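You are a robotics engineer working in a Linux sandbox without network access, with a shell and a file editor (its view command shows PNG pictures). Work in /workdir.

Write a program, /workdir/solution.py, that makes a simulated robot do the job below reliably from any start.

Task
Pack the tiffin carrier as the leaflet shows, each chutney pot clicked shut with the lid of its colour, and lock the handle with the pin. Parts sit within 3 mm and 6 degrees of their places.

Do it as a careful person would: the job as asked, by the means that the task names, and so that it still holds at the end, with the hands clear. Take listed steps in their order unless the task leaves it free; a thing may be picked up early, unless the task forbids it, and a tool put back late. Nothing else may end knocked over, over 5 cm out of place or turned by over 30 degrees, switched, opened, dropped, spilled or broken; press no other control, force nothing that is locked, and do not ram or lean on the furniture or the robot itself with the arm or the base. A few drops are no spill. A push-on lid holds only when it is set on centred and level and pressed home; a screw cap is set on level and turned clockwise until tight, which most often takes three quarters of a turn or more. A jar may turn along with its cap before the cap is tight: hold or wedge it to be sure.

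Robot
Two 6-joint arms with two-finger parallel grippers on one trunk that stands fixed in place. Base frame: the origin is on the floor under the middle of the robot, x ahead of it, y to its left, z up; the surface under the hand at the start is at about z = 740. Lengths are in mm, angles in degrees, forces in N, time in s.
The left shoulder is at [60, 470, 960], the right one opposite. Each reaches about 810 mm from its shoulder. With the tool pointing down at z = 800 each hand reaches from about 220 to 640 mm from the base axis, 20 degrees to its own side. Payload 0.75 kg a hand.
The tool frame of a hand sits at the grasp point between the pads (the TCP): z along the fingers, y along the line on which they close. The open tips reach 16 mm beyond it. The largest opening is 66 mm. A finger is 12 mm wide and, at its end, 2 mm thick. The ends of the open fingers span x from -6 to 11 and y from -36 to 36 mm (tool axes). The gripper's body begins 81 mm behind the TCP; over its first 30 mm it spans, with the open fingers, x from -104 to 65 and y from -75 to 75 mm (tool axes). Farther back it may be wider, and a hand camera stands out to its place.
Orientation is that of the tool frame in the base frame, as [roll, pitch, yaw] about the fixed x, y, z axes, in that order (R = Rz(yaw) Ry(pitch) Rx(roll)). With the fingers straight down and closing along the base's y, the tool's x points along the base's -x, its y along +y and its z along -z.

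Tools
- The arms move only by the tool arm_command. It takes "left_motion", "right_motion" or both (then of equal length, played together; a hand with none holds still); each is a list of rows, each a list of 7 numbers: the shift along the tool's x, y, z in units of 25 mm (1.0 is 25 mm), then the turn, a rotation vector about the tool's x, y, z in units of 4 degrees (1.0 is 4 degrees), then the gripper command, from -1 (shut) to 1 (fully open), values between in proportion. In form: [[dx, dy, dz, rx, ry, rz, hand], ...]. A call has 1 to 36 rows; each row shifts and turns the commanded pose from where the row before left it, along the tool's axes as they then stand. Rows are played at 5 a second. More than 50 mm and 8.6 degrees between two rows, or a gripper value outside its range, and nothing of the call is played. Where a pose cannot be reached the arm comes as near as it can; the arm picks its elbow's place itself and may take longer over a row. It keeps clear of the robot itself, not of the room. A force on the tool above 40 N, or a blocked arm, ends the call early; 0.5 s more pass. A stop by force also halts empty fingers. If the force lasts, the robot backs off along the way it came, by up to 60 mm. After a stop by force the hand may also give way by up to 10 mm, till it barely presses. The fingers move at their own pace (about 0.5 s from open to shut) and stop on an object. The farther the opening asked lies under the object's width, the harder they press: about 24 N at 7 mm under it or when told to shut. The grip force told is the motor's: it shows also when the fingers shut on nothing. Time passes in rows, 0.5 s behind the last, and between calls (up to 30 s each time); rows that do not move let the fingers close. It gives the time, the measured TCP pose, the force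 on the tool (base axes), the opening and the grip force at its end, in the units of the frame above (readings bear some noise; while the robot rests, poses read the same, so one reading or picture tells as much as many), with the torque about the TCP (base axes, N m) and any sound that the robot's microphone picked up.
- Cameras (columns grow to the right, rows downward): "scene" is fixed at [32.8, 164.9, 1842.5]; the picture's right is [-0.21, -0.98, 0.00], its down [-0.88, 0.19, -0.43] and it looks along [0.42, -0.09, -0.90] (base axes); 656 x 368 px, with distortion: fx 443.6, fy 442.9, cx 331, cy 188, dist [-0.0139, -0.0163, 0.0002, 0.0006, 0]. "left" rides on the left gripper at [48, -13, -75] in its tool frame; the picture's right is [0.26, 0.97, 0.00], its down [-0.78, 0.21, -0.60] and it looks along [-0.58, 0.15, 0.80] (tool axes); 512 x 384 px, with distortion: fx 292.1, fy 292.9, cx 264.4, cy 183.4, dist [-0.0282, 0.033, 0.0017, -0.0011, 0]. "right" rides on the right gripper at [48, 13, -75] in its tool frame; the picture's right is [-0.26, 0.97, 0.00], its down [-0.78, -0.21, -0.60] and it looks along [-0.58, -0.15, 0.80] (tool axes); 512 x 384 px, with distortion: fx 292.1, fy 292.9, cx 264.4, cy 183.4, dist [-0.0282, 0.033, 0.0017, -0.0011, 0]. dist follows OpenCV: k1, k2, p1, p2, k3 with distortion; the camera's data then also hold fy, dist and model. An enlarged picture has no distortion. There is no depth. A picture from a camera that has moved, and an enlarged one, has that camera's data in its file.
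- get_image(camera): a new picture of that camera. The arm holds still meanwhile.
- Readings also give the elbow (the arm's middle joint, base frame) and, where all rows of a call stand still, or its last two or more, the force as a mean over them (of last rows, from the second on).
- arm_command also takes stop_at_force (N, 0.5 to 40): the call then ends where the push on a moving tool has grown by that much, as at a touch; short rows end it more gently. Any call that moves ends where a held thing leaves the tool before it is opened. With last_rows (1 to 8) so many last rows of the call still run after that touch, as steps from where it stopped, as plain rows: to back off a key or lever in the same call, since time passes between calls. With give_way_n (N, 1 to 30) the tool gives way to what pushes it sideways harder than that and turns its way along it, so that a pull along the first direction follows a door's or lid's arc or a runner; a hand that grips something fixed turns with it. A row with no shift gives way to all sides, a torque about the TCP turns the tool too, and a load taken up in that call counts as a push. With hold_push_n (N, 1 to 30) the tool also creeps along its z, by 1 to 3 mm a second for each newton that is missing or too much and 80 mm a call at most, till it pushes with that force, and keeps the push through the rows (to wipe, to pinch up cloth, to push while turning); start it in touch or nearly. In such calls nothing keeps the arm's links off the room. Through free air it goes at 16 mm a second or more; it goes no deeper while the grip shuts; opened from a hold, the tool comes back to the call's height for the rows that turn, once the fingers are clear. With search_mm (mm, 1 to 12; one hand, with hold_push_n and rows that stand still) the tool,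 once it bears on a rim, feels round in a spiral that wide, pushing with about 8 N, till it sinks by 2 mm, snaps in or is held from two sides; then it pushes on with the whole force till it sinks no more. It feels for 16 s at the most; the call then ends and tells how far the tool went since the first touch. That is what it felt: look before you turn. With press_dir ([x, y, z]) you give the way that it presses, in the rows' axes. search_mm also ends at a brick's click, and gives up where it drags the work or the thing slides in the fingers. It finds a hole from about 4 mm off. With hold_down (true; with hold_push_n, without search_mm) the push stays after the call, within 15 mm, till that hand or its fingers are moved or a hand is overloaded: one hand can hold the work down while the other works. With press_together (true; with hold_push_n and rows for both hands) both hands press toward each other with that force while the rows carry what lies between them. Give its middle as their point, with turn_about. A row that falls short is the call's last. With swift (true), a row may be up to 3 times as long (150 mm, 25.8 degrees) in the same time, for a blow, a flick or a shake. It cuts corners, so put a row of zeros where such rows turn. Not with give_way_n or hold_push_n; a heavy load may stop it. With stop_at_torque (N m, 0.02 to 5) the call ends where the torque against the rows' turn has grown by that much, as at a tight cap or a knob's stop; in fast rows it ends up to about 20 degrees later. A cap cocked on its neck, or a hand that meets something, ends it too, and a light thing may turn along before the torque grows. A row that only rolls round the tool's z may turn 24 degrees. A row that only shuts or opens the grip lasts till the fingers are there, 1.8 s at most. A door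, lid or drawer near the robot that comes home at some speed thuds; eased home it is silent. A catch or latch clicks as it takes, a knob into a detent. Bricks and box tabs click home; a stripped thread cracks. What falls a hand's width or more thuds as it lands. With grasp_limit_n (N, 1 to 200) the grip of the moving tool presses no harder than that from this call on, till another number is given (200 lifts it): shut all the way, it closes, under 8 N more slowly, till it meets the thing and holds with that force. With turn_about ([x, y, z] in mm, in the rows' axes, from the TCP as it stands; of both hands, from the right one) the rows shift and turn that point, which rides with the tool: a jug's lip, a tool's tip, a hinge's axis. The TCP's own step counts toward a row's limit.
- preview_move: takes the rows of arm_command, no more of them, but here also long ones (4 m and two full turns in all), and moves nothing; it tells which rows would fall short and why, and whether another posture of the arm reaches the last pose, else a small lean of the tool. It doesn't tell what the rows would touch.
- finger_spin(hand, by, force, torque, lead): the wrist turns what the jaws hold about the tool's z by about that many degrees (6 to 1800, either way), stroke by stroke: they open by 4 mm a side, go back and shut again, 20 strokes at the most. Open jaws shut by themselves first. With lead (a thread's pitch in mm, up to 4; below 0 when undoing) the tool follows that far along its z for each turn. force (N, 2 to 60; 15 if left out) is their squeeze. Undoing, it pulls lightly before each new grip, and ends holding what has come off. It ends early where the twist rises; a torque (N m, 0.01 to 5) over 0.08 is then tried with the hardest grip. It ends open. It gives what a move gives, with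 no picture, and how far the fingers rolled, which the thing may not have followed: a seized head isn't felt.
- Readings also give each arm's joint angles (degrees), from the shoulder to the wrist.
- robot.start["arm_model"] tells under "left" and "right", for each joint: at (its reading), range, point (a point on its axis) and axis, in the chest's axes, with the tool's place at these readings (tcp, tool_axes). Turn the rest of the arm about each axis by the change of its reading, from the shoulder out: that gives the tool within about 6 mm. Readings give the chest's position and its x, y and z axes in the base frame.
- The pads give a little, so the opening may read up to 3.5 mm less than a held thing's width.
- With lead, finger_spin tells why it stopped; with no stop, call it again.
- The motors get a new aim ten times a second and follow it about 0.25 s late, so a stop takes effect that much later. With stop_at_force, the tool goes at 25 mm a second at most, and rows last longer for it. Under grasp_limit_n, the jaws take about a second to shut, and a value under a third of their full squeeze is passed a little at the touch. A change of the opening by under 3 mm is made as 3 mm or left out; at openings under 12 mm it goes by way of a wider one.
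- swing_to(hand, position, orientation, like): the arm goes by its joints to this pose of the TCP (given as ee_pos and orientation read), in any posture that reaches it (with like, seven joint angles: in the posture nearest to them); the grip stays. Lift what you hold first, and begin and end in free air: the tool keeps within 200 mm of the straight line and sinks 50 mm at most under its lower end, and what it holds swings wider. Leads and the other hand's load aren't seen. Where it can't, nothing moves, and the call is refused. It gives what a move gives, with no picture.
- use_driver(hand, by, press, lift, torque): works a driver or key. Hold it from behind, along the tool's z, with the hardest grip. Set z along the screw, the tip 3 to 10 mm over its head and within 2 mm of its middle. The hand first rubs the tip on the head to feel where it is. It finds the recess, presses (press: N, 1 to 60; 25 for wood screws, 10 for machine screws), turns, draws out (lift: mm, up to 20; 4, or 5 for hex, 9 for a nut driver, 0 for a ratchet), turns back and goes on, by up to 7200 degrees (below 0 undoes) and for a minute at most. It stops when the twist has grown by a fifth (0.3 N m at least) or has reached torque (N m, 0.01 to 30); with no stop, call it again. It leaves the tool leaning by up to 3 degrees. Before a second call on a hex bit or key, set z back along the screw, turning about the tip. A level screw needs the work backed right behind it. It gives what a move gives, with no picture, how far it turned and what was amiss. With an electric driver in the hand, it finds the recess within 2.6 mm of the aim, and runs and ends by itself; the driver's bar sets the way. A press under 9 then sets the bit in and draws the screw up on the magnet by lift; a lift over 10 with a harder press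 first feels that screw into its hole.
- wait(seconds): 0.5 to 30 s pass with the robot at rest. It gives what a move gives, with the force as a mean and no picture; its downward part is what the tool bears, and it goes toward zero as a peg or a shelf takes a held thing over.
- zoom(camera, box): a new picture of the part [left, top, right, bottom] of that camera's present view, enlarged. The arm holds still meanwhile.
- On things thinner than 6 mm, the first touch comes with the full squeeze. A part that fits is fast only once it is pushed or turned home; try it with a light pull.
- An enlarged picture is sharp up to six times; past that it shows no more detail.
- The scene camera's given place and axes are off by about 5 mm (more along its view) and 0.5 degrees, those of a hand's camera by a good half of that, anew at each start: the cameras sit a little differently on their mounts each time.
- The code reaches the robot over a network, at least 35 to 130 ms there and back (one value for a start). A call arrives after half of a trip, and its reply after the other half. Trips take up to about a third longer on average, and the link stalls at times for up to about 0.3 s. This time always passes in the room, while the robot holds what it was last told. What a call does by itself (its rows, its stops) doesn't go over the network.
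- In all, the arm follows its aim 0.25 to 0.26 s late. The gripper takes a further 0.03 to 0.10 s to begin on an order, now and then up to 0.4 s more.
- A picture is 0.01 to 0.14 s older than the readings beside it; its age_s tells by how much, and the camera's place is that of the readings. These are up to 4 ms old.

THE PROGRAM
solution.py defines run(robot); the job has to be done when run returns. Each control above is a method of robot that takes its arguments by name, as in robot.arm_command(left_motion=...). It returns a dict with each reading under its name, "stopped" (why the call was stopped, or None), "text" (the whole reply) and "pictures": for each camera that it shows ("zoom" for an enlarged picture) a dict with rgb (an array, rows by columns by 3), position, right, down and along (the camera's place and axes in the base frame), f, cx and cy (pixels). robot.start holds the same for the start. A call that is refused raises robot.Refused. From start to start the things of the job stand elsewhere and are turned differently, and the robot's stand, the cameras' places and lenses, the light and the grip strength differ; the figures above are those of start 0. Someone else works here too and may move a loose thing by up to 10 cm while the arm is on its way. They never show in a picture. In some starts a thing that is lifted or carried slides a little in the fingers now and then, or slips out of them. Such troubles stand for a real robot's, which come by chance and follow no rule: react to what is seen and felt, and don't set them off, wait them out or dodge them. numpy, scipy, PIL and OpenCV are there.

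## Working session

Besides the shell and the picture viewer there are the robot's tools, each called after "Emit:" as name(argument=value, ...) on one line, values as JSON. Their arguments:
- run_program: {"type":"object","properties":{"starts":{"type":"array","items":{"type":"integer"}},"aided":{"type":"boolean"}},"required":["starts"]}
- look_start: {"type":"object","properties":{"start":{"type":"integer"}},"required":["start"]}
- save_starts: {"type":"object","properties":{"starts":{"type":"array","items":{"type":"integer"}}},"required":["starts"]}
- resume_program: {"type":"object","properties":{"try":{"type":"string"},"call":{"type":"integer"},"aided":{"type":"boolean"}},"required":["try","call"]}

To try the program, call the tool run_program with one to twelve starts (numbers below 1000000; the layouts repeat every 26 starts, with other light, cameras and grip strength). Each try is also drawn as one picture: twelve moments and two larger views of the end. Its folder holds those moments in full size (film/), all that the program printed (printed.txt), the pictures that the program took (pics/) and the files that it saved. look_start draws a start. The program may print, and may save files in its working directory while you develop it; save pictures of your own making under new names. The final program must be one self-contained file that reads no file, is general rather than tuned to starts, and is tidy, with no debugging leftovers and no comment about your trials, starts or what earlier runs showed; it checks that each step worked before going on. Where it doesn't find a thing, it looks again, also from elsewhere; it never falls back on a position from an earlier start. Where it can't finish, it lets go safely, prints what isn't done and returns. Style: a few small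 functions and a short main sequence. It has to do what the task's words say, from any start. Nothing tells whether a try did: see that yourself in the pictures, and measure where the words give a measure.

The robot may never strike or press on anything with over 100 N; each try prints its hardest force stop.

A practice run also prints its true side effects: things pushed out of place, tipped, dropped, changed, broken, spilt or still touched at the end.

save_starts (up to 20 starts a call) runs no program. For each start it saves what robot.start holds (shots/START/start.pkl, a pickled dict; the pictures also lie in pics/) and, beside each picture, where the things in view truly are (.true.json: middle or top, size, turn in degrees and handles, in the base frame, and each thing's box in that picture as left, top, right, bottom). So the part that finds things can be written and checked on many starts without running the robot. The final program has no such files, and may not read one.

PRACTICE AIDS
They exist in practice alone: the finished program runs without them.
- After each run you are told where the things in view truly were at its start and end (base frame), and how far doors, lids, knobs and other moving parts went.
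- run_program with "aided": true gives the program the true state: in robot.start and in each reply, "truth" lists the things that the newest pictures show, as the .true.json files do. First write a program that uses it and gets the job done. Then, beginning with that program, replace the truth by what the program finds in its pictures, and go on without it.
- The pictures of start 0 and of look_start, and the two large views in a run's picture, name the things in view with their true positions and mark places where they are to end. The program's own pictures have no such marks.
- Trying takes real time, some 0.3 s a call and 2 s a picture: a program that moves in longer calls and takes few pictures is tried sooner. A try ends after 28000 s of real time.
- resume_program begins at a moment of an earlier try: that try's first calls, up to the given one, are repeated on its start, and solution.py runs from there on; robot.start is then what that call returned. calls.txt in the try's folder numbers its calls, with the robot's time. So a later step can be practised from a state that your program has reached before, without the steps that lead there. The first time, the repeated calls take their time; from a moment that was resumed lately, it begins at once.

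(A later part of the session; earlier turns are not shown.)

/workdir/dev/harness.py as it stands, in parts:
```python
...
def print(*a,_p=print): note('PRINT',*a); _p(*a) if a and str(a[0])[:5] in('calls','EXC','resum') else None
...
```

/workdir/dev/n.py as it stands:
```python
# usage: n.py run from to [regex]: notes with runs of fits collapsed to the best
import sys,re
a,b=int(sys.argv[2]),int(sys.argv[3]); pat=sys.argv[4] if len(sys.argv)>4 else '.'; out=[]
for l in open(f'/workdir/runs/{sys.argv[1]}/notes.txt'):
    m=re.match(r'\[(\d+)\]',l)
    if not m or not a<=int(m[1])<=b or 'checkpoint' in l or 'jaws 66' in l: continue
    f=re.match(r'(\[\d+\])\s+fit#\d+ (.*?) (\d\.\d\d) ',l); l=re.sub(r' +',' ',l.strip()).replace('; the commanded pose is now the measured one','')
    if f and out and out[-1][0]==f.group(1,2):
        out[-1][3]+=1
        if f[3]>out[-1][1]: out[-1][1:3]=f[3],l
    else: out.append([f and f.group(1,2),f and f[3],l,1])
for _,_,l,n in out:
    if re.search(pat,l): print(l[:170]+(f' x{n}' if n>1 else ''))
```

```bash
cd /workdir && for s in 78 79 80 81 82 86 87 88 90; do echo "== $s"; grep -E "PRINT|SOUND.*thud" runs/029_start$s/notes.txt | cut -c1-130; done
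```

```text
== 78
[957] PRINT the right arm stopped: stopped in row 5 (right hand): the held thing left the tool; the commanded pose is now the meas
== 79
[343] PRINT the carrier is not where it was
[1036] PRINT the carrier is not where it was
[1055] PRINT the carrier is not where it was
[1074] PRINT the carrier is not where it was
[1097] PRINT the carrier is not where it was
[1120] PRINT the carrier is not where it was
== 80
[383] PRINT the left arm stopped: stopped in row 5 (left hand): the held thing left the tool; the commanded pose is now the measur
[474] PRINT the red pot is not where it was
[864] PRINT the right arm stopped: stopped in row 5 (right hand): the held thing left the tool; the commanded pose is now the meas
[1305] PRINT the pin's tip is not to be seen
== 81
[947] PRINT the carrier is not where it was
[968] PRINT the carrier is not where it was
[1056] PRINT the pin is not in sight
[1143] PRINT no grip reaches the pin
[1246] PRINT the pin is not where it was
[1342] PRINT the pin is not in sight
[1429] PRINT the pin is not in sight
[1524] PRINT the pin is not where it was
[1524] PRINT EXC the pin could not be packed
== 82
[208] PRINT something is in the way at the cheela roll
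[1279] PRINT the carrier is not where it was
[1297] PRINT the carrier is not where it was
[1315] PRINT the carrier is not where it was
[1333] PRINT the carrier is not where it was
[1351] PRINT the carrier is not where it was
[1369] PRINT the carrier is not where it was
[1387] PRINT the carrier is not where it was
[1405] PRINT the carrier is not where it was
[1405] PRINT EXC the pin could not be packed
== 86
[807] PRINT the left arm stopped: stopped in row 5 (left hand): the held thing left the tool; the commanded pose is now the measur
[919] PRINT the left arm stopped: stopped in row 5 (left hand): the held thing left the tool; the commanded pose is now the measur
[950] PRINT the handle is not where it was
[1048] PRINT the handle is not in sight
[1135] PRINT the handle is not in sight
[1222] PRINT the handle is not in sight
[1309] PRINT the handle is not in sight
[1396] PRINT the handle is not in sight
[1483] PRINT the handle is not in sight
[1483] PRINT EXC the handle could not be packed
== 87
[125] PRINT the ribbed tin does not go down into its place
[291]   SOUND heard: thud []
[292] PRINT the left arm stopped: stopped in row 9 (left hand): the held thing left the tool; the commanded pose is now the measur
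[736] PRINT the red lid is not where it was
[1223] PRINT the carrier is not where it was
== 88
[122] PRINT something is in the way at the cheela roll
[142] PRINT no grip reaches the cheela roll
[162] PRINT no grip reaches the cheela roll
[243] PRINT no grip reaches the cheela roll
[263] PRINT no grip reaches the cheela roll
[283] PRINT no grip reaches the cheela roll
[303] PRINT no grip reaches the cheela roll
[323] PRINT no grip reaches the cheela roll
[343] PRINT no grip reaches the cheela roll
[363] PRINT no grip reaches the cheela roll
[383] PRINT no grip reaches the cheela roll
[403] PRINT no grip reaches the cheela roll
[423] PRINT no grip reaches the cheela roll
[443] PRINT no grip reaches the cheela roll
[463] PRINT no grip reaches the cheela roll
[483] PRINT no grip reaches the cheela roll
[483] PRINT EXC the cheela roll could not be packed
== 90
[84] PRINT the left arm stopped: stopped in row 4 (left hand): the held thing left the tool; the commanded pose is now the measure
[484] PRINT something is in the way at the red pot
[587] PRINT the left arm cannot reach
[587] PRINT the left arm cannot reach
[1441] PRINT the carrier is not where it was
[1459] PRINT the carrier is not where it was
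[1481] PRINT the carrier is not where it was
[1504] PRINT the carrier is not where it was
[1526] PRINT the carrier is not where it was
```

```bash
cd /workdir && python3 dev/n.py 029_start82 1225 1300 | tail -32; echo; python3 dev/n.py 029_start81 895 975 | tail -32; cat dev/v2.py; cat dev/v.py | head -30
```

```text
[1225] fit#1626 tiffin lid 0.75 [ 0.2 0. -0. ] [0. 0. 0.]
[1225] fit#1627 handle 0.85 [-2.3 0.9 -2.5] [-0.5 -2. -0.4] x2
[1225] SEEN handle [-0.3 2.6 -2.5] [ 0. 0. -0.6] 0.85 misfit 1.08 in carrier [-0.3 2.6] [([-0.0, -1.0, 177.0], 0.0, 0)]
[1226] PLAN pin right 0.15 l15 t0 d0 [352.7 62.6 764. ] -> [527.8 99.6 899.9]
[1230] fit#1629 tiffin lid 0.50 [-0.2 -0.6 -0.6] [0. 0. 0.]
[1230] fit#1638 handle 0.83 [-0.3 0.2 -0.6] [ 0. 0. -12.1] x9
[1234] fit#1639 pin 0.83 [ 0.2 0.4 -0.3] [-0. 0. 0.]
[1238] fit#1640 pin 0.74 [-0.1 -0.1 0.3] [ 0. 0. -0.]
[1240] jaws 0.00 -> 16.50 F 29.80 miss [ 0. -0. 0.3] [ 0.5 -0.8 0.3]
[1243] fit#1641 pin hand 0.89 [-0.1 0.4 -1. ] [ 0.3 -0. -0.1]
[1246] fit#1642 pin hand 0.54 [ 0.3 0.1 -0.4] [-0. 1. -0.]
[1247] fit#1643 tip hand 0.53 [ 0. -0. 0.] [-0. -0.1 0.1]
[1251] fit#1648 holes 0.68 [-0.3 0. 0.2] [0. 0. 0.] x5
[1266] thread_pin 2 yaw 92.45 [[-0.1, -0.3, -0.3], [1.2, -0.1, -0.2], [0.9, 0.6, -1.9], [0.7, 0.3, -2.6], [0.1, -0.2, -1.9], [0.4, -0.6, -0.7], [-0.4, -0.1, -1.9], [0.6, 
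[1267] jaws 22.00 -> 21.40 F 0.10 miss [-0.6 0.5 -1.7] [-0.6 0.3 -1.7]
[1272] fit#1649 tiffin lid 0.43 [ 3.9 0.7 -0.2] [0. 0. 0.]
[1272] fit#1650 pin 0.90 [-2.6 -2.1 -1.7] [ 0. -0.3 -0.1] x2
[1272] SEEN pin [-2.1 2.7 -2.2] [0. 0. 0.] 0.90 misfit 1.80 in carrier [-2.1 2.7] []
[1275] fit#1652 tiffin lid 0.36 [ 0. -0.2 -0.3] [0. 0. 0.]
[1275] fit#1660 handle 0.81 [-0.3 -0.7 -1. ] [ 0. 0. -8.3] x9
[1275] SLIDE pin [-2.1 2.7 0. ]
[1279] fit#1662 tiffin lid 0.17 [0.1 0.1 0.2] [0. 0. 0.]
[1279] PRINT the carrier is not where it was
[1289] fit#1663 pin 0.66 [-0.4 0.5 0.2] [ 3.2 0.6 -0.1]
[1289] FOUND pin [524.2 97.9 899.6] []
[1293] fit#1664 tiffin lid 0.52 [ 0.4 -0.7 -0.2] [0. 0. 0.]
[1293] fit#1666 handle 0.82 [-0. 0.3 -2.1] [0. 0. 9.2] x9
[1293] SLIDE pin [-1.6 3.1 0. ]
[1297] fit#1674 tiffin lid 0.16 [-0.4 0.1 0.2] [0. 0. 0.]
[1297] PRINT the carrier is not where it was

[898] fit#417 tiffin lid 0.53 [-0.1 1. -0.1] [0. 0. 0.]
[898] fit#418 handle 0.78 [ 0.6 0.9 -2. ] [ 0. 0. 12.] x9
[902] fit#427 pin 0.88 [-0.6 -0.9 -0.8] [ 0. -0. -0.1]
[905] fit#428 pin 0.83 [-0.2 -0.1 -0.1] [-0. -0. -0.1]
[907] jaws 0.00 -> 16.80 F 33.00 miss [ 0.4 -0.7 1. ] [0.2 0.6 0.9]
[910] fit#429 pin hand 0.88 [ 1.3 0.6 -0.8] [0.7 0.6 0.2]
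[913] fit#430 pin hand 0.61 [ 0.1 0.1 -0.2] [-0. 0.6 -0.1]
[914] fit#431 tip hand 0.53 [-0. -0. 0.] [-0. -0.2 -0. ]
[918] fit#434 holes 0.71 [-0.3 -0. 0.4] [0. 0. 0.4] x5
[933] thread_pin 2 yaw 92.89 [[0.3, 0.6, 0.1], [-0.4, -0.4, 1.9], [-0.5, 0.8, 0.1], [-1.3, 0.4, 0.6], [0.3, 0.3, -2.3], [-1.1, -0.9, -1.1], [-0.3, 1.0, -1.3], [1.0, 0.0, 
[934] jaws 22.00 -> 21.40 F 0.10 miss [ 0.1 -1.6 -0.6] [ 0.1 -1.6 -0.5]
[939] fit#437 tiffin lid 0.50 [ 0.5 -0.1 -0. ] [0. 0. 0.]
[939] fit#438 pin 0.68 [ 1. 2.7 -1.2] [ 0. -1. 0.4] x2
[939] SEEN pin [ 2.6 -1.4 -2. ] [ 0. 0. -0.] 0.68 misfit 1.56 in carrier [ 2.6 -1.4] []
[942] fit#440 tiffin lid 0.66 [0. 0.6 0.1] [0. 0. 0.]
[942] fit#441 handle 0.68 [ 0.3 0.4 -1.6] [ 0. 0. 11.5] x9
[942] SLIDE pin [ 2.6 -1.4 0. ]
[947] fit#450 tiffin lid 0.16 [-0.1 -0.2 -0.3] [0. 0. 0.]
[947] PRINT the carrier is not where it was
[957] fit#451 pin 0.62 [-1.1 -0.6 0.6] [-0.6 -0.3 -0.1]
[957] FOUND pin [481.4 184. 899.4] []
[960] fit#452 tiffin lid 0.75 [-0.2 -1.4 -0.3] [0. 0. 0.]
[960] fit#463 pin 0.70 [-0.7 -0.1 -0.2] [-0. 0.1 -0.6] x32
[960] SEEN pin [-12.7 8.8 -0.3] [0. 0. 7.] 0.43 misfit 8.12 in carrier [-12.7 8.8] []
[960] PLAN pin right 0.20 l15 t0 d0 [472.8 168.1 898.4] -> [481.1 181.2 898.6]
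[964] fit#485 tiffin lid 0.56 [ 0.4 1. -0.1] [0. 0. 0.]
[964] fit#489 handle 0.80 [ 0.5 0.8 -1.8] [0. 0. 3.1] x9
[968] fit#495 tiffin lid 0.14 [-0.3 -0.1 -0.1] [0. 0. 0.]
[968] PRINT the carrier is not where it was
# usage: v2.py cols scale run:fit[:0]...
exec(open('/workdir/dev/v.py').read().split('\nif __name__')[0])
ims=[];C={}
for k in sys.argv[3:]:
    r,i,*z=k.split(':'); L=C.setdefault(r,None) or logs(r); C[r]=L; f=L['fits'][int(i)]
    ims.append(draw(mkview(f['views'][-1]),[(mkshape(f),f['T0' if z else 'T'])],float(sys.argv[2])))
sheet(ims,'/workdir/tmp/a.png',int(sys.argv[1]),labels=[a[4:] for a in sys.argv[3:]])
# usage: v.py run_dir cols scale fit#...   draws logged fits
exec(open('/workdir/dev/h.py').read())
def mkview(d):
    v=View.__new__(View); v.__dict__.update(d); v.clear=(cv2.imdecode(d['clear'],0) if 'jpg' in d else d['clear']).astype(np.float32); v.rgb=cv2.imdecode(d['jpg'],1) if 'jpg' in d else d['rgb']; v.smooth=cv2.GaussianBlur(v.rgb.astype(np.float32),(0,0),0.7); return v
def mkshape(f): return Shape(f['name'],f['pieces'],slack=f['slack'])
def logs(run): return pickle.load(open(f'/workdir/runs/{run}/log.pkl','rb'))
if __name__=='__main__':
    L=logs(sys.argv[1]); ims=[]; sc=float(sys.argv[3])
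    for k in sys.argv[4:]:
        f=L['fits'][int(k)]; ims.append(draw(mkview(f['views'][-1]),[(mkshape(f),f['T'])],sc))
    sheet(ims,'/workdir/tmp/a.png',int(sys.argv[2]),labels=sys.argv[4:])
```

```bash
cd /workdir && python3 dev/v2.py 4 1 029_start82:1626 029_start82:1649 029_start82:1650 029_start82:1662 029_start81:437 029_start81:438 029_start81:450 029_start81:451; for s in 78 79 80 81 82 87 90; do grep -E "SEEN (pin|handle|tiffin lid)|thread_pin" runs/029_start$s/notes.txt | cut -c1-150; echo; done
```

```text
[1067] SEEN tiffin lid [ 0.4 -1.  -1.4] [ 0.   0.  -0.1] 0.97 misfit 0.92 in carrier [ 0.8 -0.2] [([1.0, 0.0, 141.0], '', 0)]
[1102] SEEN handle [-0.1  0.3 -0.8] [0. 0. 0.] 0.91 misfit 0.15 in carrier [-0.1  0.3] [([1.0, 1.0, 177.0], 0.0, 0)]
[1148]   thread_pin 2 yaw 87.00 [[0.2, -0.0, 0.5], [0.4, -0.1, -0.5], [0.3, 0.5, -1.3], [0.2, -0.0, -1.6], [0.6, -0.0, -2.8], [0.2, -0.3, -2.3], [0.1,
[1154] SEEN pin [-1.7  0.  -0.6] [0.  0.  0.1] 0.91 misfit 0.92 in carrier [-1.7  0. ] []

[866] SEEN tiffin lid [ 1.2 -0.1 -1.1] [0.  0.  0.5] 0.96 misfit 0.90 in carrier [1.6 0.7] [([2.0, 0.0, 141.0], '', 0)]
[897] SEEN handle [ 0.1  0.6 -2. ] [ 0.   0.  -0.3] 0.86 misfit 0.24 in carrier [0.1 0.6] [([1.0, 0.0, 177.0], 0.0, 0)]
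[935]   thread_pin 0 yaw 89.66 [[1.6, -1.0, 3.6], [0.1, -0.5, 1.4], [0.2, -0.3, 1.4], [0.2, -0.4, 1.3], [0.9, 0.3, 0.5], [0.4, 0.1, 0.3], [0.2, -0.0, 
[952]   thread_pin 0 yaw 89.48 [[0.7, -0.1, -0.3], [1.6, -0.1, 1.0], [-0.6, -0.4, 0.0], [0.5, -0.8, -0.1], [1.1, 0.9, 0.1], [0.7, 0.7, 0.4], [-0.1, 0.
[978]   thread_pin 1 yaw 88.57 [[-0.0, -0.4, -0.2], [-0.1, 0.9, -0.7], [1.0, 1.0, -0.6], [1.2, 1.0, -0.4], [1.2, 0.7, -1.1], [1.1, 1.3, -1.3], [0.4, 0
[1000]   thread_pin 1 yaw 90.77 [[0.7, 0.5, 1.4], [-0.2, 0.4, -0.3], [-0.5, 0.2, -1.5], [0.6, 0.2, -1.9], [0.2, -0.3, -1.7], [0.3, -0.5, -0.6], [0.2, 
[1023]   thread_pin 2 yaw 91.56 [[0.1, 0.1, 0.0], [-0.0, 0.3, -0.9], [0.3, 0.2, 0.2], [0.4, 0.7, -1.7], [0.4, 0.7, -0.9], [0.6, 0.9, -0.5], [0.6, 0.7,
[1029] SEEN pin [-3.5 -0.5 -0.5] [ 0.   0.  -0.3] 0.89 misfit 1.89 in carrier [-3.5 -0.5] []
[1087] SEEN pin [-2.6 -0.2 -0.6] [ 0.   0.  -0.2] 0.81 misfit 1.39 in carrier [-2.6 -0.2] []
[1110] SEEN pin [-2.8 -0.2 -0.9] [ 0.   0.  -0.3] 0.78 misfit 1.50 in carrier [-2.8 -0.2] []
[1133] SEEN pin [-2.7 -0.  -0.3] [ 0.   0.  -0.2] 0.78 misfit 1.43 in carrier [-2.7 -0. ] []

[1105] SEEN tiffin lid [-0.6  0.5  0.2] [0.  0.  0.2] 0.96 misfit 0.73 in carrier [0.1 1.1] [([-0.0, 1.0, 141.0], '', 0)]
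[1142] SEEN handle [-0.2  0.5 -2.1] [0.  0.  0.1] 0.90 misfit 0.23 in carrier [-0.2  0.5] [([1.0, 1.0, 177.0], 0.0, 0)]
[1170]   thread_pin 0 yaw 86.79 [[0.2, 0.8, -1.1], [1.0, -0.9, 3.4], [-0.0, 0.3, 1.1], [0.8, -0.6, 1.8], [0.5, 0.9, -0.2], [12.5, 5.2, 4.0]]
[1213]   thread_pin 1 yaw 88.13 [[0.4, 0.1, -0.1], [0.1, 0.3, -0.8], [0.6, -0.4, -1.1], [0.5, -0.1, -1.3], [-0.6, -0.1, -3.3], [0.1, -0.8, -3.4], [-0.
[1249]   thread_pin 1 yaw 88.03 [[-0.9, 0.4, -2.7], [-0.4, 0.0, 0.2], [0.3, 0.5, 1.0], [1.8, 0.2, -0.6], [0.9, 0.8, -0.0], [1.8, 0.8, -0.6], [-0.1, 0.
[1277]   thread_pin 0 yaw 88.58 [[2.0, 1.2, 4.7], [2.9, 0.7, 4.1], [-0.1, 1.7, -1.3], [2.4, 0.7, 2.2], [0.8, 0.2, 1.4], [1.2, 0.5, 2.4], [0.6, 1.2, 1.
[1370]   thread_pin 2 yaw 90.02 [[-0.7, 0.3, 0.3], [-1.3, 0.4, -2.1], [0.3, 0.0, -0.2], [-1.3, 0.4, -1.6], [-0.3, 0.6, -2.4], [-0.1, 1.0, -1.6], [-0.7
[1376] SEEN pin [-0.8  0.6  0.2] [ 0.   0.  -0.1] 0.78 misfit 0.53 in carrier [-0.8  0.6] []

[862] SEEN tiffin lid [ 0.1 -0.8 -0.6] [0.  0.  1.7] 0.96 misfit 0.78 in carrier [ 0.5 -0.1] [([0.0, 0.0, 142.0], '', 0)]
[893] SEEN handle [-0.5  0.8 -1.9] [ 0.  0. -0.] 0.89 misfit 0.37 in carrier [-0.5  0.8] [([0.0, 1.0, 177.0], 0.0, 0)]
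[933]   thread_pin 2 yaw 92.89 [[0.3, 0.6, 0.1], [-0.4, -0.4, 1.9], [-0.5, 0.8, 0.1], [-1.3, 0.4, 0.6], [0.3, 0.3, -2.3], [-1.1, -0.9, -1.1], [-0.3, 1
[939] SEEN pin [ 2.6 -1.4 -2. ] [ 0.  0. -0.] 0.68 misfit 1.56 in carrier [ 2.6 -1.4] []
[960] SEEN pin [-12.7   8.8  -0.3] [0. 0. 7.] 0.43 misfit 8.12 in carrier [-12.7   8.8] []

[1137] SEEN tiffin lid [ 2.3  3.6 -0.9] [ 0.   0.  -2.6] 0.94 misfit 2.59 in carrier [2.8 4. ] [([4.0, -0.0, 141.0], '', 0)]
[1158] SEEN tiffin lid [-0.1  1.4  0.1] [0.  0.  2.3] 0.93 misfit 0.95 in carrier [0.4 1.8] [([2.0, -3.0, 141.0], '', 0)]
[1202] SEEN handle [ 0.7  2.6 -2.5] [ 0.  0. -1.] 0.84 misfit 1.13 in carrier [0.7 2.6] [([1.0, -1.0, 177.0], 0.0, 0)]
[1225] SEEN handle [-0.3  2.6 -2.5] [ 0.   0.  -0.6] 0.85 misfit 1.08 in carrier [-0.3  2.6] [([-0.0, -1.0, 177.0], 0.0, 0)]
[1266]   thread_pin 2 yaw 92.45 [[-0.1, -0.3, -0.3], [1.2, -0.1, -0.2], [0.9, 0.6, -1.9], [0.7, 0.3, -2.6], [0.1, -0.2, -1.9], [0.4, -0.6, -0.7], [-0.
[1272] SEEN pin [-2.1  2.7 -2.2] [0. 0. 0.] 0.90 misfit 1.80 in carrier [-2.1  2.7] []

[1154] SEEN tiffin lid [ 0.3 -1.2 -1. ] [ 0.   0.  -0.4] 0.90 misfit 0.99 in carrier [ 0.3 -0.6] [([0.0, 0.0, 141.0], '', 0)]
[1187] SEEN handle [ 0.   0.5 -0.5] [ 0.   0.  -0.1] 0.86 misfit 0.19 in carrier [-0.   0.4] [([1.0, 1.0, 177.0], 0.0, 0)]
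[1220]   thread_pin 0 yaw 83.08 [[-0.5, 1.3, -0.8], [1.7, 0.5, 1.5], [-0.2, 0.5, 0.9], [1.3, 0.8, 1.5], [-0.5, -0.4, 1.3], [-0.6, -0.2, -1.0], [-0.1, 
[1278]   thread_pin 0 yaw 83.13 [[0.2, 2.1, -1.1], [0.8, 0.2, 2.9], [0.2, 1.2, 0.6], [0.4, 0.0, -0.2], [5.4, 5.2, 0.2]]
[1312]   thread_pin 0 yaw 83.08 [[0.2, 1.9, 1.9], [-0.6, 0.7, 1.4], [-0.0, 1.6, 0.6], [0.5, 1.9, 0.1], [0.5, -0.5, 1.3], [0.6, 1.0, -0.2], [0.9, -0.6,
[1341]   thread_pin 2 yaw 83.14 [[-0.1, 0.7, 0.1], [0.2, -0.3, -0.3], [-1.0, -0.4, -0.3], [-0.7, -0.3, -2.6], [-0.6, -0.6, -0.3], [-0.9, 0.4, -1.8], [
[1347] SEEN pin [-0.9 -0.1 -0.2] [ 0.   0.  -0.7] 0.95 misfit 0.47 in carrier [-0.9 -0.2] []

[1246] SEEN tiffin lid [1.6 1.9 0.1] [0.  0.  1.7] 0.93 misfit 1.54 in carrier [2.1 2.1] [([3.0, 3.0, 141.0], '', 0)]
[1271] SEEN tiffin lid [-0.4  3.5  0.8] [ 0.   0.  -2.2] 0.93 misfit 1.90 in carrier [-0.   3.6] [([1.0, 1.0, 141.0], '', 0)]
[1290] SEEN tiffin lid [-0.3 -3.8  3.1] [0.  0.  0.5] 0.94 misfit 2.12 in carrier [ 0.1 -3.7] [([1.0, -2.0, 143.0], '', 2)]
[1315] SEEN tiffin lid [-0.1  2.7 -0.6] [0.  0.  1.9] 0.95 misfit 1.50 in carrier [0.3 2.8] [([1.0, 2.0, 141.0], '', 0)]
[1337] SEEN tiffin lid [-0.9  2.2  0.6] [0.  0.  0.5] 0.91 misfit 1.27 in carrier [-0.5  2.3] [([1.0, -0.0, 141.0], '', 0)]
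[1382] SEEN handle [-1.2  1.4 -4.2] [0.  0.  1.1] 0.73 misfit 0.76 in carrier [-1.2  1.4] [([1.0, -1.0, 177.0], 0.0, 0)]
[1427]   thread_pin 2 yaw 93.06 [[0.6, -0.4, 0.2], [-1.2, -0.3, 1.3], [-0.0, -0.5, -1.6], [0.5, -0.8, -1.5], [1.5, -0.6, -1.7], [-0.4, -0.1, 0.6], [0.
[1433] SEEN pin [-1.7  1.4 -2.3] [ 0.   0.  -0.4] 0.77 misfit 1.16 in carrier [-1.7  1.4] []
[1496] SEEN pin [-1.   2.4  1.4] [0. 0. 0.] 0.90 misfit 1.39 in carrier [-1.   2.4] []
[1541] SEEN pin [-1.3  2.2  0.5] [0.  0.  0.3] 0.84 misfit 1.32 in carrier [-1.3  2.2] []
```

View /workdir/tmp/a.png

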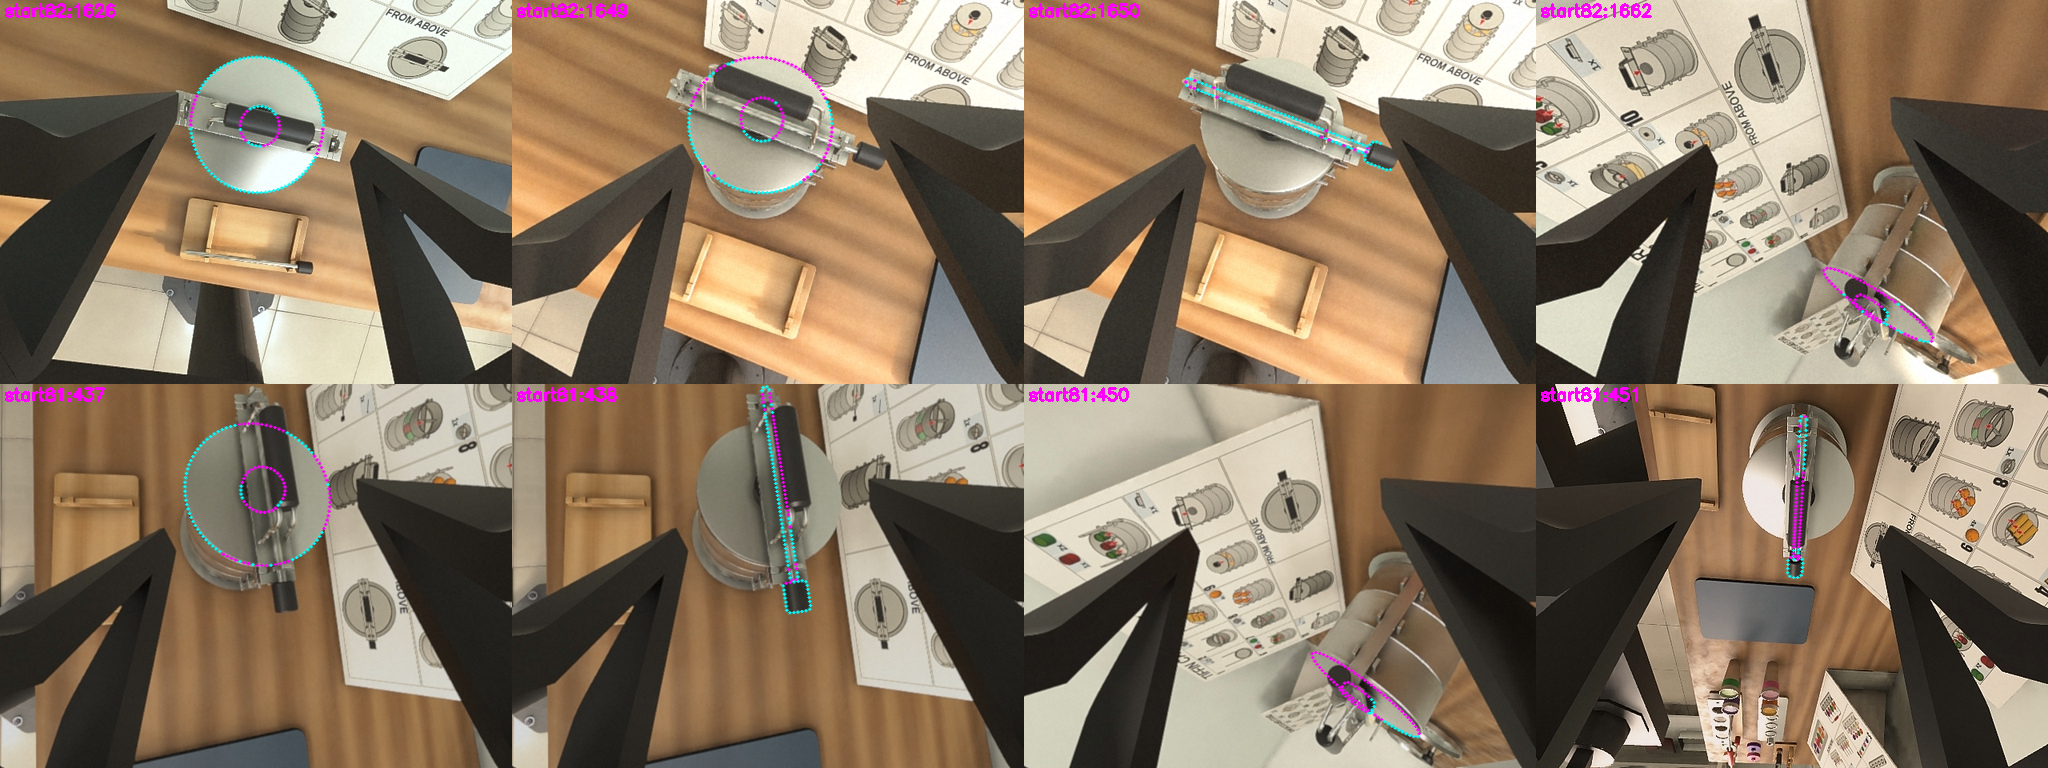

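```bash
cd /workdir && cat > dev/seat.py <<'E'
import glob,re,sys,numpy as np
np.set_printoptions(suppress=True,precision=1)
for d in sorted(glob.glob(f'/workdir/runs/{sys.argv[1]}_*')):
    out=[]
    for l in open(d+'/notes.txt'):
        m=re.match(r'\[(\d+)\] SEEN (\S+ tin|tiffin lid) .*misfit (\S+) in carrier \[(.*?)\] \[\(\[(.*?)\], (.*?), (\d+)\)',l)
        if m: t=np.array(m[5].split(','),float); s=np.array(m[4].split(),float); out.append(f"{m[2][:3]}@{m[1]} t({t[0]:.0f},{t[1]:.0f}{' T'+m[7] if m[7]!='0' else ''}) e({s[0]-t[0]:.1f},{s[1]-t[1]:.1f})")
    print(d[-7:],' | '.join(out))
E
python3 dev/seat.py 029; python3 dev/n.py 029_start82 1130 1160 'fit|seat|SEEN|SLIDE' | cut -c1-120;  python3 dev/n.py 029_start90 1240 1272 'fit|seat|SEEN|SLIDE' | cut -c1-120
```

```text
start78 rib@106 t(1,1) e(-0.1,0.0) | thr@320 t(2,0) e(-0.2,0.8) | thr@342 t(1,1) e(0.1,0.7) | qua@733 t(3,1) e(-0.5,0.9) | qua@757 t(2,1) e(-0.5,2.0) | qua@778 t(2,1) e(0.2,1.2) | qua@801 t(1,0) e(-0.1,1.6) | tif@1067 t(1,0) e(-0.2,-0.2)
start79 rib@103 t(-1,-0) e(0.7,0.2) | thr@296 t(0,0) e(-0.5,1.6) | qua@629 t(1,0) e(-0.3,1.6) | tif@866 t(2,0) e(-0.4,0.7)
start80 rib@104 t(0,0) e(0.6,0.9) | thr@315 t(2,0) e(0.1,1.1) | thr@335 t(1,0) e(0.0,0.6) | qua@789 t(1,0) e(0.5,1.1) | tif@1105 t(-0,1) e(0.1,0.1)
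start81 rib@104 t(0,1) e(0.2,0.5) | thr@310 t(0,0) e(0.7,1.4) | qua@604 t(1,-0) e(-0.3,1.4) | tif@862 t(0,0) e(0.5,-0.1)
start82 rib@109 t(1,1) e(-0.3,0.3) | thr@385 t(-0,-1) e(0.4,0.6) | qua@808 t(3,2) e(-0.1,0.4) | qua@832 t(1,-1) e(0.0,1.8) | tif@1137 t(4,-0) e(-1.2,4.0) | tif@1158 t(2,-3) e(-1.6,4.8)
start84 rib@161 t(1,-0) e(-0.4,0.5)
start86 rib@105 t(1,1) e(-0.1,-0.4) | thr@330 t(2,0) e(-0.6,0.0) | qua@644 t(3,1) e(0.0,1.1) | qua@666 t(2,0) e(-0.7,1.1) | tif@887 t(3,1) e(-0.7,0.0) | tif@906 t(1,1) e(0.0,0.0)
start87 rib@190 t(-1,-1) e(0.0,0.6) | thr@442 t(0,-1) e(-0.2,1.0) | qua@871 t(2,-1 T6) e(-0.1,0.5) | qua@912 t(0,0) e(0.0,1.3) | tif@1154 t(0,0) e(0.3,-0.6)
start88 rib@110 t(1,0) e(-0.3,0.9)
start90 rib@138 t(0,0) e(0.1,-0.4) | thr@376 t(1,-0) e(0.0,-0.3) | qua@879 t(2,1) e(-0.7,0.7) | qua@905 t(1,-0) e(-0.2,0.3) | tif@1246 t(3,3) e(-0.9,-0.9) | tif@1271 t(1,1) e(-1.0,2.6) | tif@1290 t(1,-2 T2) e(-0.9,-1.7) | tif@1315 t(1,2) e(-0.7,0.8) | tif@1337 t(1,-0) e(-1.5,2.3)
[1134] fit#1531 tiffin lid 0.95 [-0. 0. -0.2] [0. 0. 0.] x2
[1137] fit#1534 tiffin lid 0.59 [1.3 0.9 1.6] [-3.1 -1.1 -0. ] x3
[1137] fit#1535 base 0.92 [ 4.3 -2.4 -0. ] [0. 0. 0.]
[1137] seat [-4.3 2.4 0. ] [-3.1 -1.1 -0. ]
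[1137] fit#1539 uprights 0.59 [-0. -0. 0.] [0. 0. 0.6] x5
[1137] SEEN tiffin lid [ 2.3 3.6 -0.9] [ 0. 0. -2.6] 0.94 misfit 2.59 in carrier [2.8 4. ] [([4.0, -0.0, 141.0], '', 0)]
[1137] SLIDE tiffin lid [2.3 3.6 0. ]
[1141] fit#1541 tiffin lid 0.67 [-0. 0.1 -0.8] [0. 0. 0.]
[1145] fit#1542 tiffin lid 0.58 [-0.7 0.1 0.2] [0. 0. 0.]
[1155] fit#1543 tiffin lid 0.93 [ 0.1 -0.3 0.3] [0.7 0.3 0. ] x2
[1158] fit#1547 tiffin lid 0.54 [1.3 0.7 2.4] [-3.8 -0.9 -0. ] x3
[1158] fit#1548 base 0.95 [ 1.8 -0.3 -0. ] [0. 0. 0.]
[1158] seat [-1.8 0.3 0. ] [-3.8 -0.9 -0. ]
[1158] fit#1550 uprights 0.65 [-0. -0. 0.] [ 0. 0. -0.3] x5
[1158] SEEN tiffin lid [-0.1 1.4 0.1] [0. 0. 2.3] 0.93 misfit 0.95 in carrier [0.4 1.8] [([2.0, -3.0, 141.0], '', 0)]
[1243] fit#640 tiffin lid 0.94 [ 0. 0. -0.2] [0. 0. 0.] x2
[1246] fit#641 tiffin lid 0.56 [-1.2 0.1 -0.2] [0. 0. 0.] x3
[1246] fit#644 base 0.95 [ 2.2 -2. -0. ] [0. 0. 0.]
[1246] seat [-2.2 2. 0. ] [ 0.3 -0.2 0. ]
[1246] fit#646 uprights 0.85 [-0. 0. 0.] [0. 0. 0.3] x5
[1246] SEEN tiffin lid [1.6 1.9 0.1] [0. 0. 1.7] 0.93 misfit 1.54 in carrier [2.1 2.1] [([3.0, 3.0, 141.0], '', 0)]
[1246] SLIDE tiffin lid [1.6 1.9 0. ]
[1250] fit#650 tiffin lid 0.72 [-1. 0.2 -1. ] [0. 0. 0.]
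[1253] fit#651 tiffin lid 0.71 [ 0.3 0. -0.2] [0. 0. 0.]
[1268] fit#653 tiffin lid 0.95 [-0. -0. -0.1] [0. 0. 0.] x2
[1271] fit#656 tiffin lid 0.56 [1.4 0.4 2.3] [-3.5 0.4 0. ] x3
[1271] fit#657 base 0.97 [3.6 0.4 0. ] [0. 0. 0.]
[1271] seat [-3.6 -0.4 0. ] [-3.5 0.4 0. ]
[1271] fit#661 uprights 0.65 [-0. -0. 0.] [0. 0. 0.2] x5
[1271] SEEN tiffin lid [-0.4 3.5 0.8] [ 0. 0. -2.2] 0.93 misfit 1.90 in carrier [-0. 3.6] [([1.0, 1.0, 141.0], '', 0)]
[1271] SLIDE tiffin lid [-0.4 3.5 0. ]
```

```bash
cd /workdir && python3 dev/v2.py 3 1.3 029_start82:1533 029_start82:1546 029_start90:655 029_start90:642 029_start82:1535 029_start90:657
```

```text
(no output)
```

View /workdir/tmp/a.png

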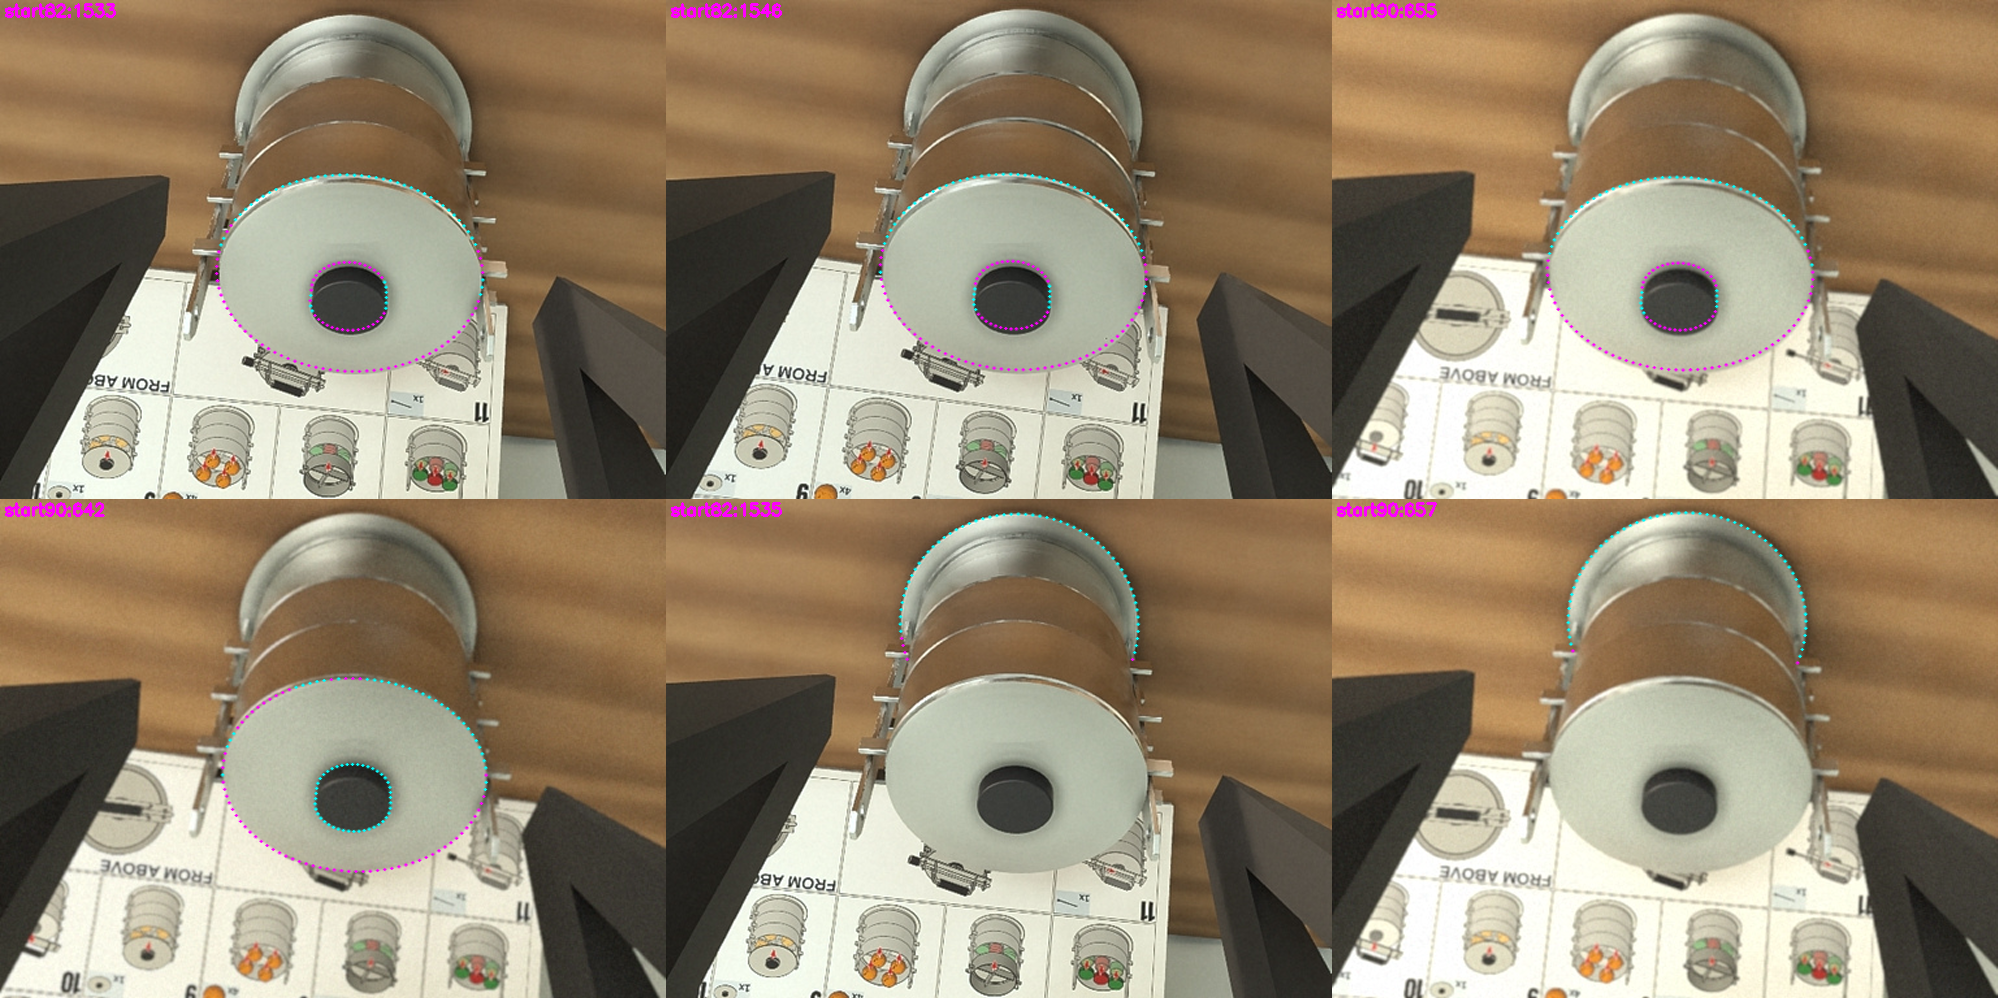

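```bash
cd /workdir && python3 - <<'E'
import glob,re,numpy as np,collections
np.set_printoptions(suppress=True,precision=1)
R=collections.defaultdict(list)
for d in sorted(glob.glob('runs/029_*')):
    last=None; prev=np.zeros(2); rel=None
    for l in open(d+'/notes.txt'):
        m=re.search(r'lower calls (\d+) \[(.*?)\]',l)
        if m: last=np.array(m[2].split(),float); rel=None
        m=re.search(r'jaws .* miss \[(.*?)\] \[(.*?)\]',l)
        if m and last is not None and rel is None: rel=np.array(m[1].split(),float)-np.array(m[2].split(),float)
        m=re.search(r'SEEN (\S+ tin|tiffin lid) \[(.*?)\].*in carrier \[.*?\] \[\(\[(.*?)\]',l)
        if m:
            t=np.array(m[3].split(','),float)[:2]
            if last is not None: R[m[1]].append(np.r_[last[1],-last[0],rel[1],-rel[0],np.array(m[2].split(),float)[:2],t])
        if 'SEEN' in l: last=None
for k,v in R.items(): v=np.array(v); print(k,'resid xy, release move xy, seen-target xy, truth xy'); print(v); print('mean',v.mean(0))
E
```

```text
ribbed tin resid xy, release move xy, seen-target xy, truth xy
[[ 1.  -0.3  0.7  0.7  0.9  1.   1.   1. ]
 [ 1.  -0.1  0.   0.1 -0.3  0.2 -1.  -0. ]
 [ 0.8  0.8 -0.8 -0.1  0.6  0.9  0.   0. ]
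 [ 0.6  1.3 -0.5 -0.2  0.2  1.5  0.   1. ]
 [ 0.1 -0.1 -2.4  2.   0.7  1.3  1.   1. ]
 [-0.2  1.   0.1  0.1  0.6  0.5  1.  -0. ]
 [ 0.8  0.4 -0.4  0.2  0.9  0.6  1.   1. ]
 [-0.5 -0.3 -0.3 -0.4 -1.  -0.4 -1.  -1. ]
 [ 0.6  0.2 -0.2 -0.5  0.7  0.9  1.   0. ]
 [ 0.8  0.1 -1.  -0.8  0.1 -0.4  0.   0. ]]
mean [ 0.5  0.3 -0.5  0.1  0.3  0.6  0.3  0.3]
three-well tin resid xy, release move xy, seen-target xy, truth xy
[[ 0.9  0.3 -0.8 -0.2  1.4  0.3  2.   0. ]
 [-0.7  0.4 -0.1 -0.  -0.4  1.5  0.   0. ]
 [ 1.1  0.9 -1.1 -1.1  1.7  0.7  2.   0. ]
 [-0.3  0.1  0.1 -0.   0.7  0.7  0.   0. ]
 [-0.6  0.3 -0.5 -0.1  0.1 -1.1 -0.  -1. ]
 [ 0.4 -0.5 -0.5 -0.   1.  -0.3  2.   0. ]
 [-0.2  0.6  0.4  0.7  0.3  0.3  0.  -1. ]
 [ 1.7  0.2  0.4 -0.3  1.  -0.1  1.  -0. ]]
mean [ 0.3  0.3 -0.3 -0.1  0.7  0.2  0.9 -0.2]
quartered tin resid xy, release move xy, seen-target xy, truth xy
[[ 1.   0.2 -0.1 -0.   1.9  1.1  3.   1. ]
 [ 0.   0.7  0.  -0.1  0.9  0.8  1.   0. ]
 [ 0.4  1.2 -0.1 -0.1  1.   0.8  1.   0. ]
 [-0.2  0.6  0.  -0.8  0.4  0.7  1.  -0. ]
 [ 0.7 -0.2 -0.7 -0.9  2.7  2.6  3.   2. ]
 [ 2.4 -1.5 -0.1 -0.   2.2  2.1  3.   1. ]
 [-3.1  1.1 -0.2 -0.   2.  -0.6  2.  -1. ]
 [-0.3  1.3  0.4  0.3  0.1  1.3  0.   0. ]
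 [-0.2 -0.2  0.6  0.9  0.8  1.9  2.   1. ]]
mean [ 0.1  0.4 -0.  -0.1  1.3  1.2  1.8  0.4]
tiffin lid resid xy, release move xy, seen-target xy, truth xy
[[ 0.5  0.8 -0.1  0.1  0.4 -1.   1.   0. ]
 [ 0.2  0.5  0.  -0.   1.2 -0.1  2.   0. ]
 [-0.2  0.6  0.   0.1 -0.6  0.5 -0.   1. ]
 [-0.1 -0.2  0.5  0.9  0.1 -0.8  0.   0. ]
 [ 0.6 -0.6 -0.4  0.4  2.3  3.6  4.  -0. ]
 [ 1.4  1.   0.3 -0.2  1.6  0.4  3.   1. ]
 [ 0.4 -0.4 -0.3 -0.3  0.3 -1.2  0.   0. ]
 [ 2.3  1.5  0.1 -0.2  1.6  1.9  3.   3. ]]
mean [0.6 0.4 0.  0.1 0.9 0.4 1.6 0.6]
```

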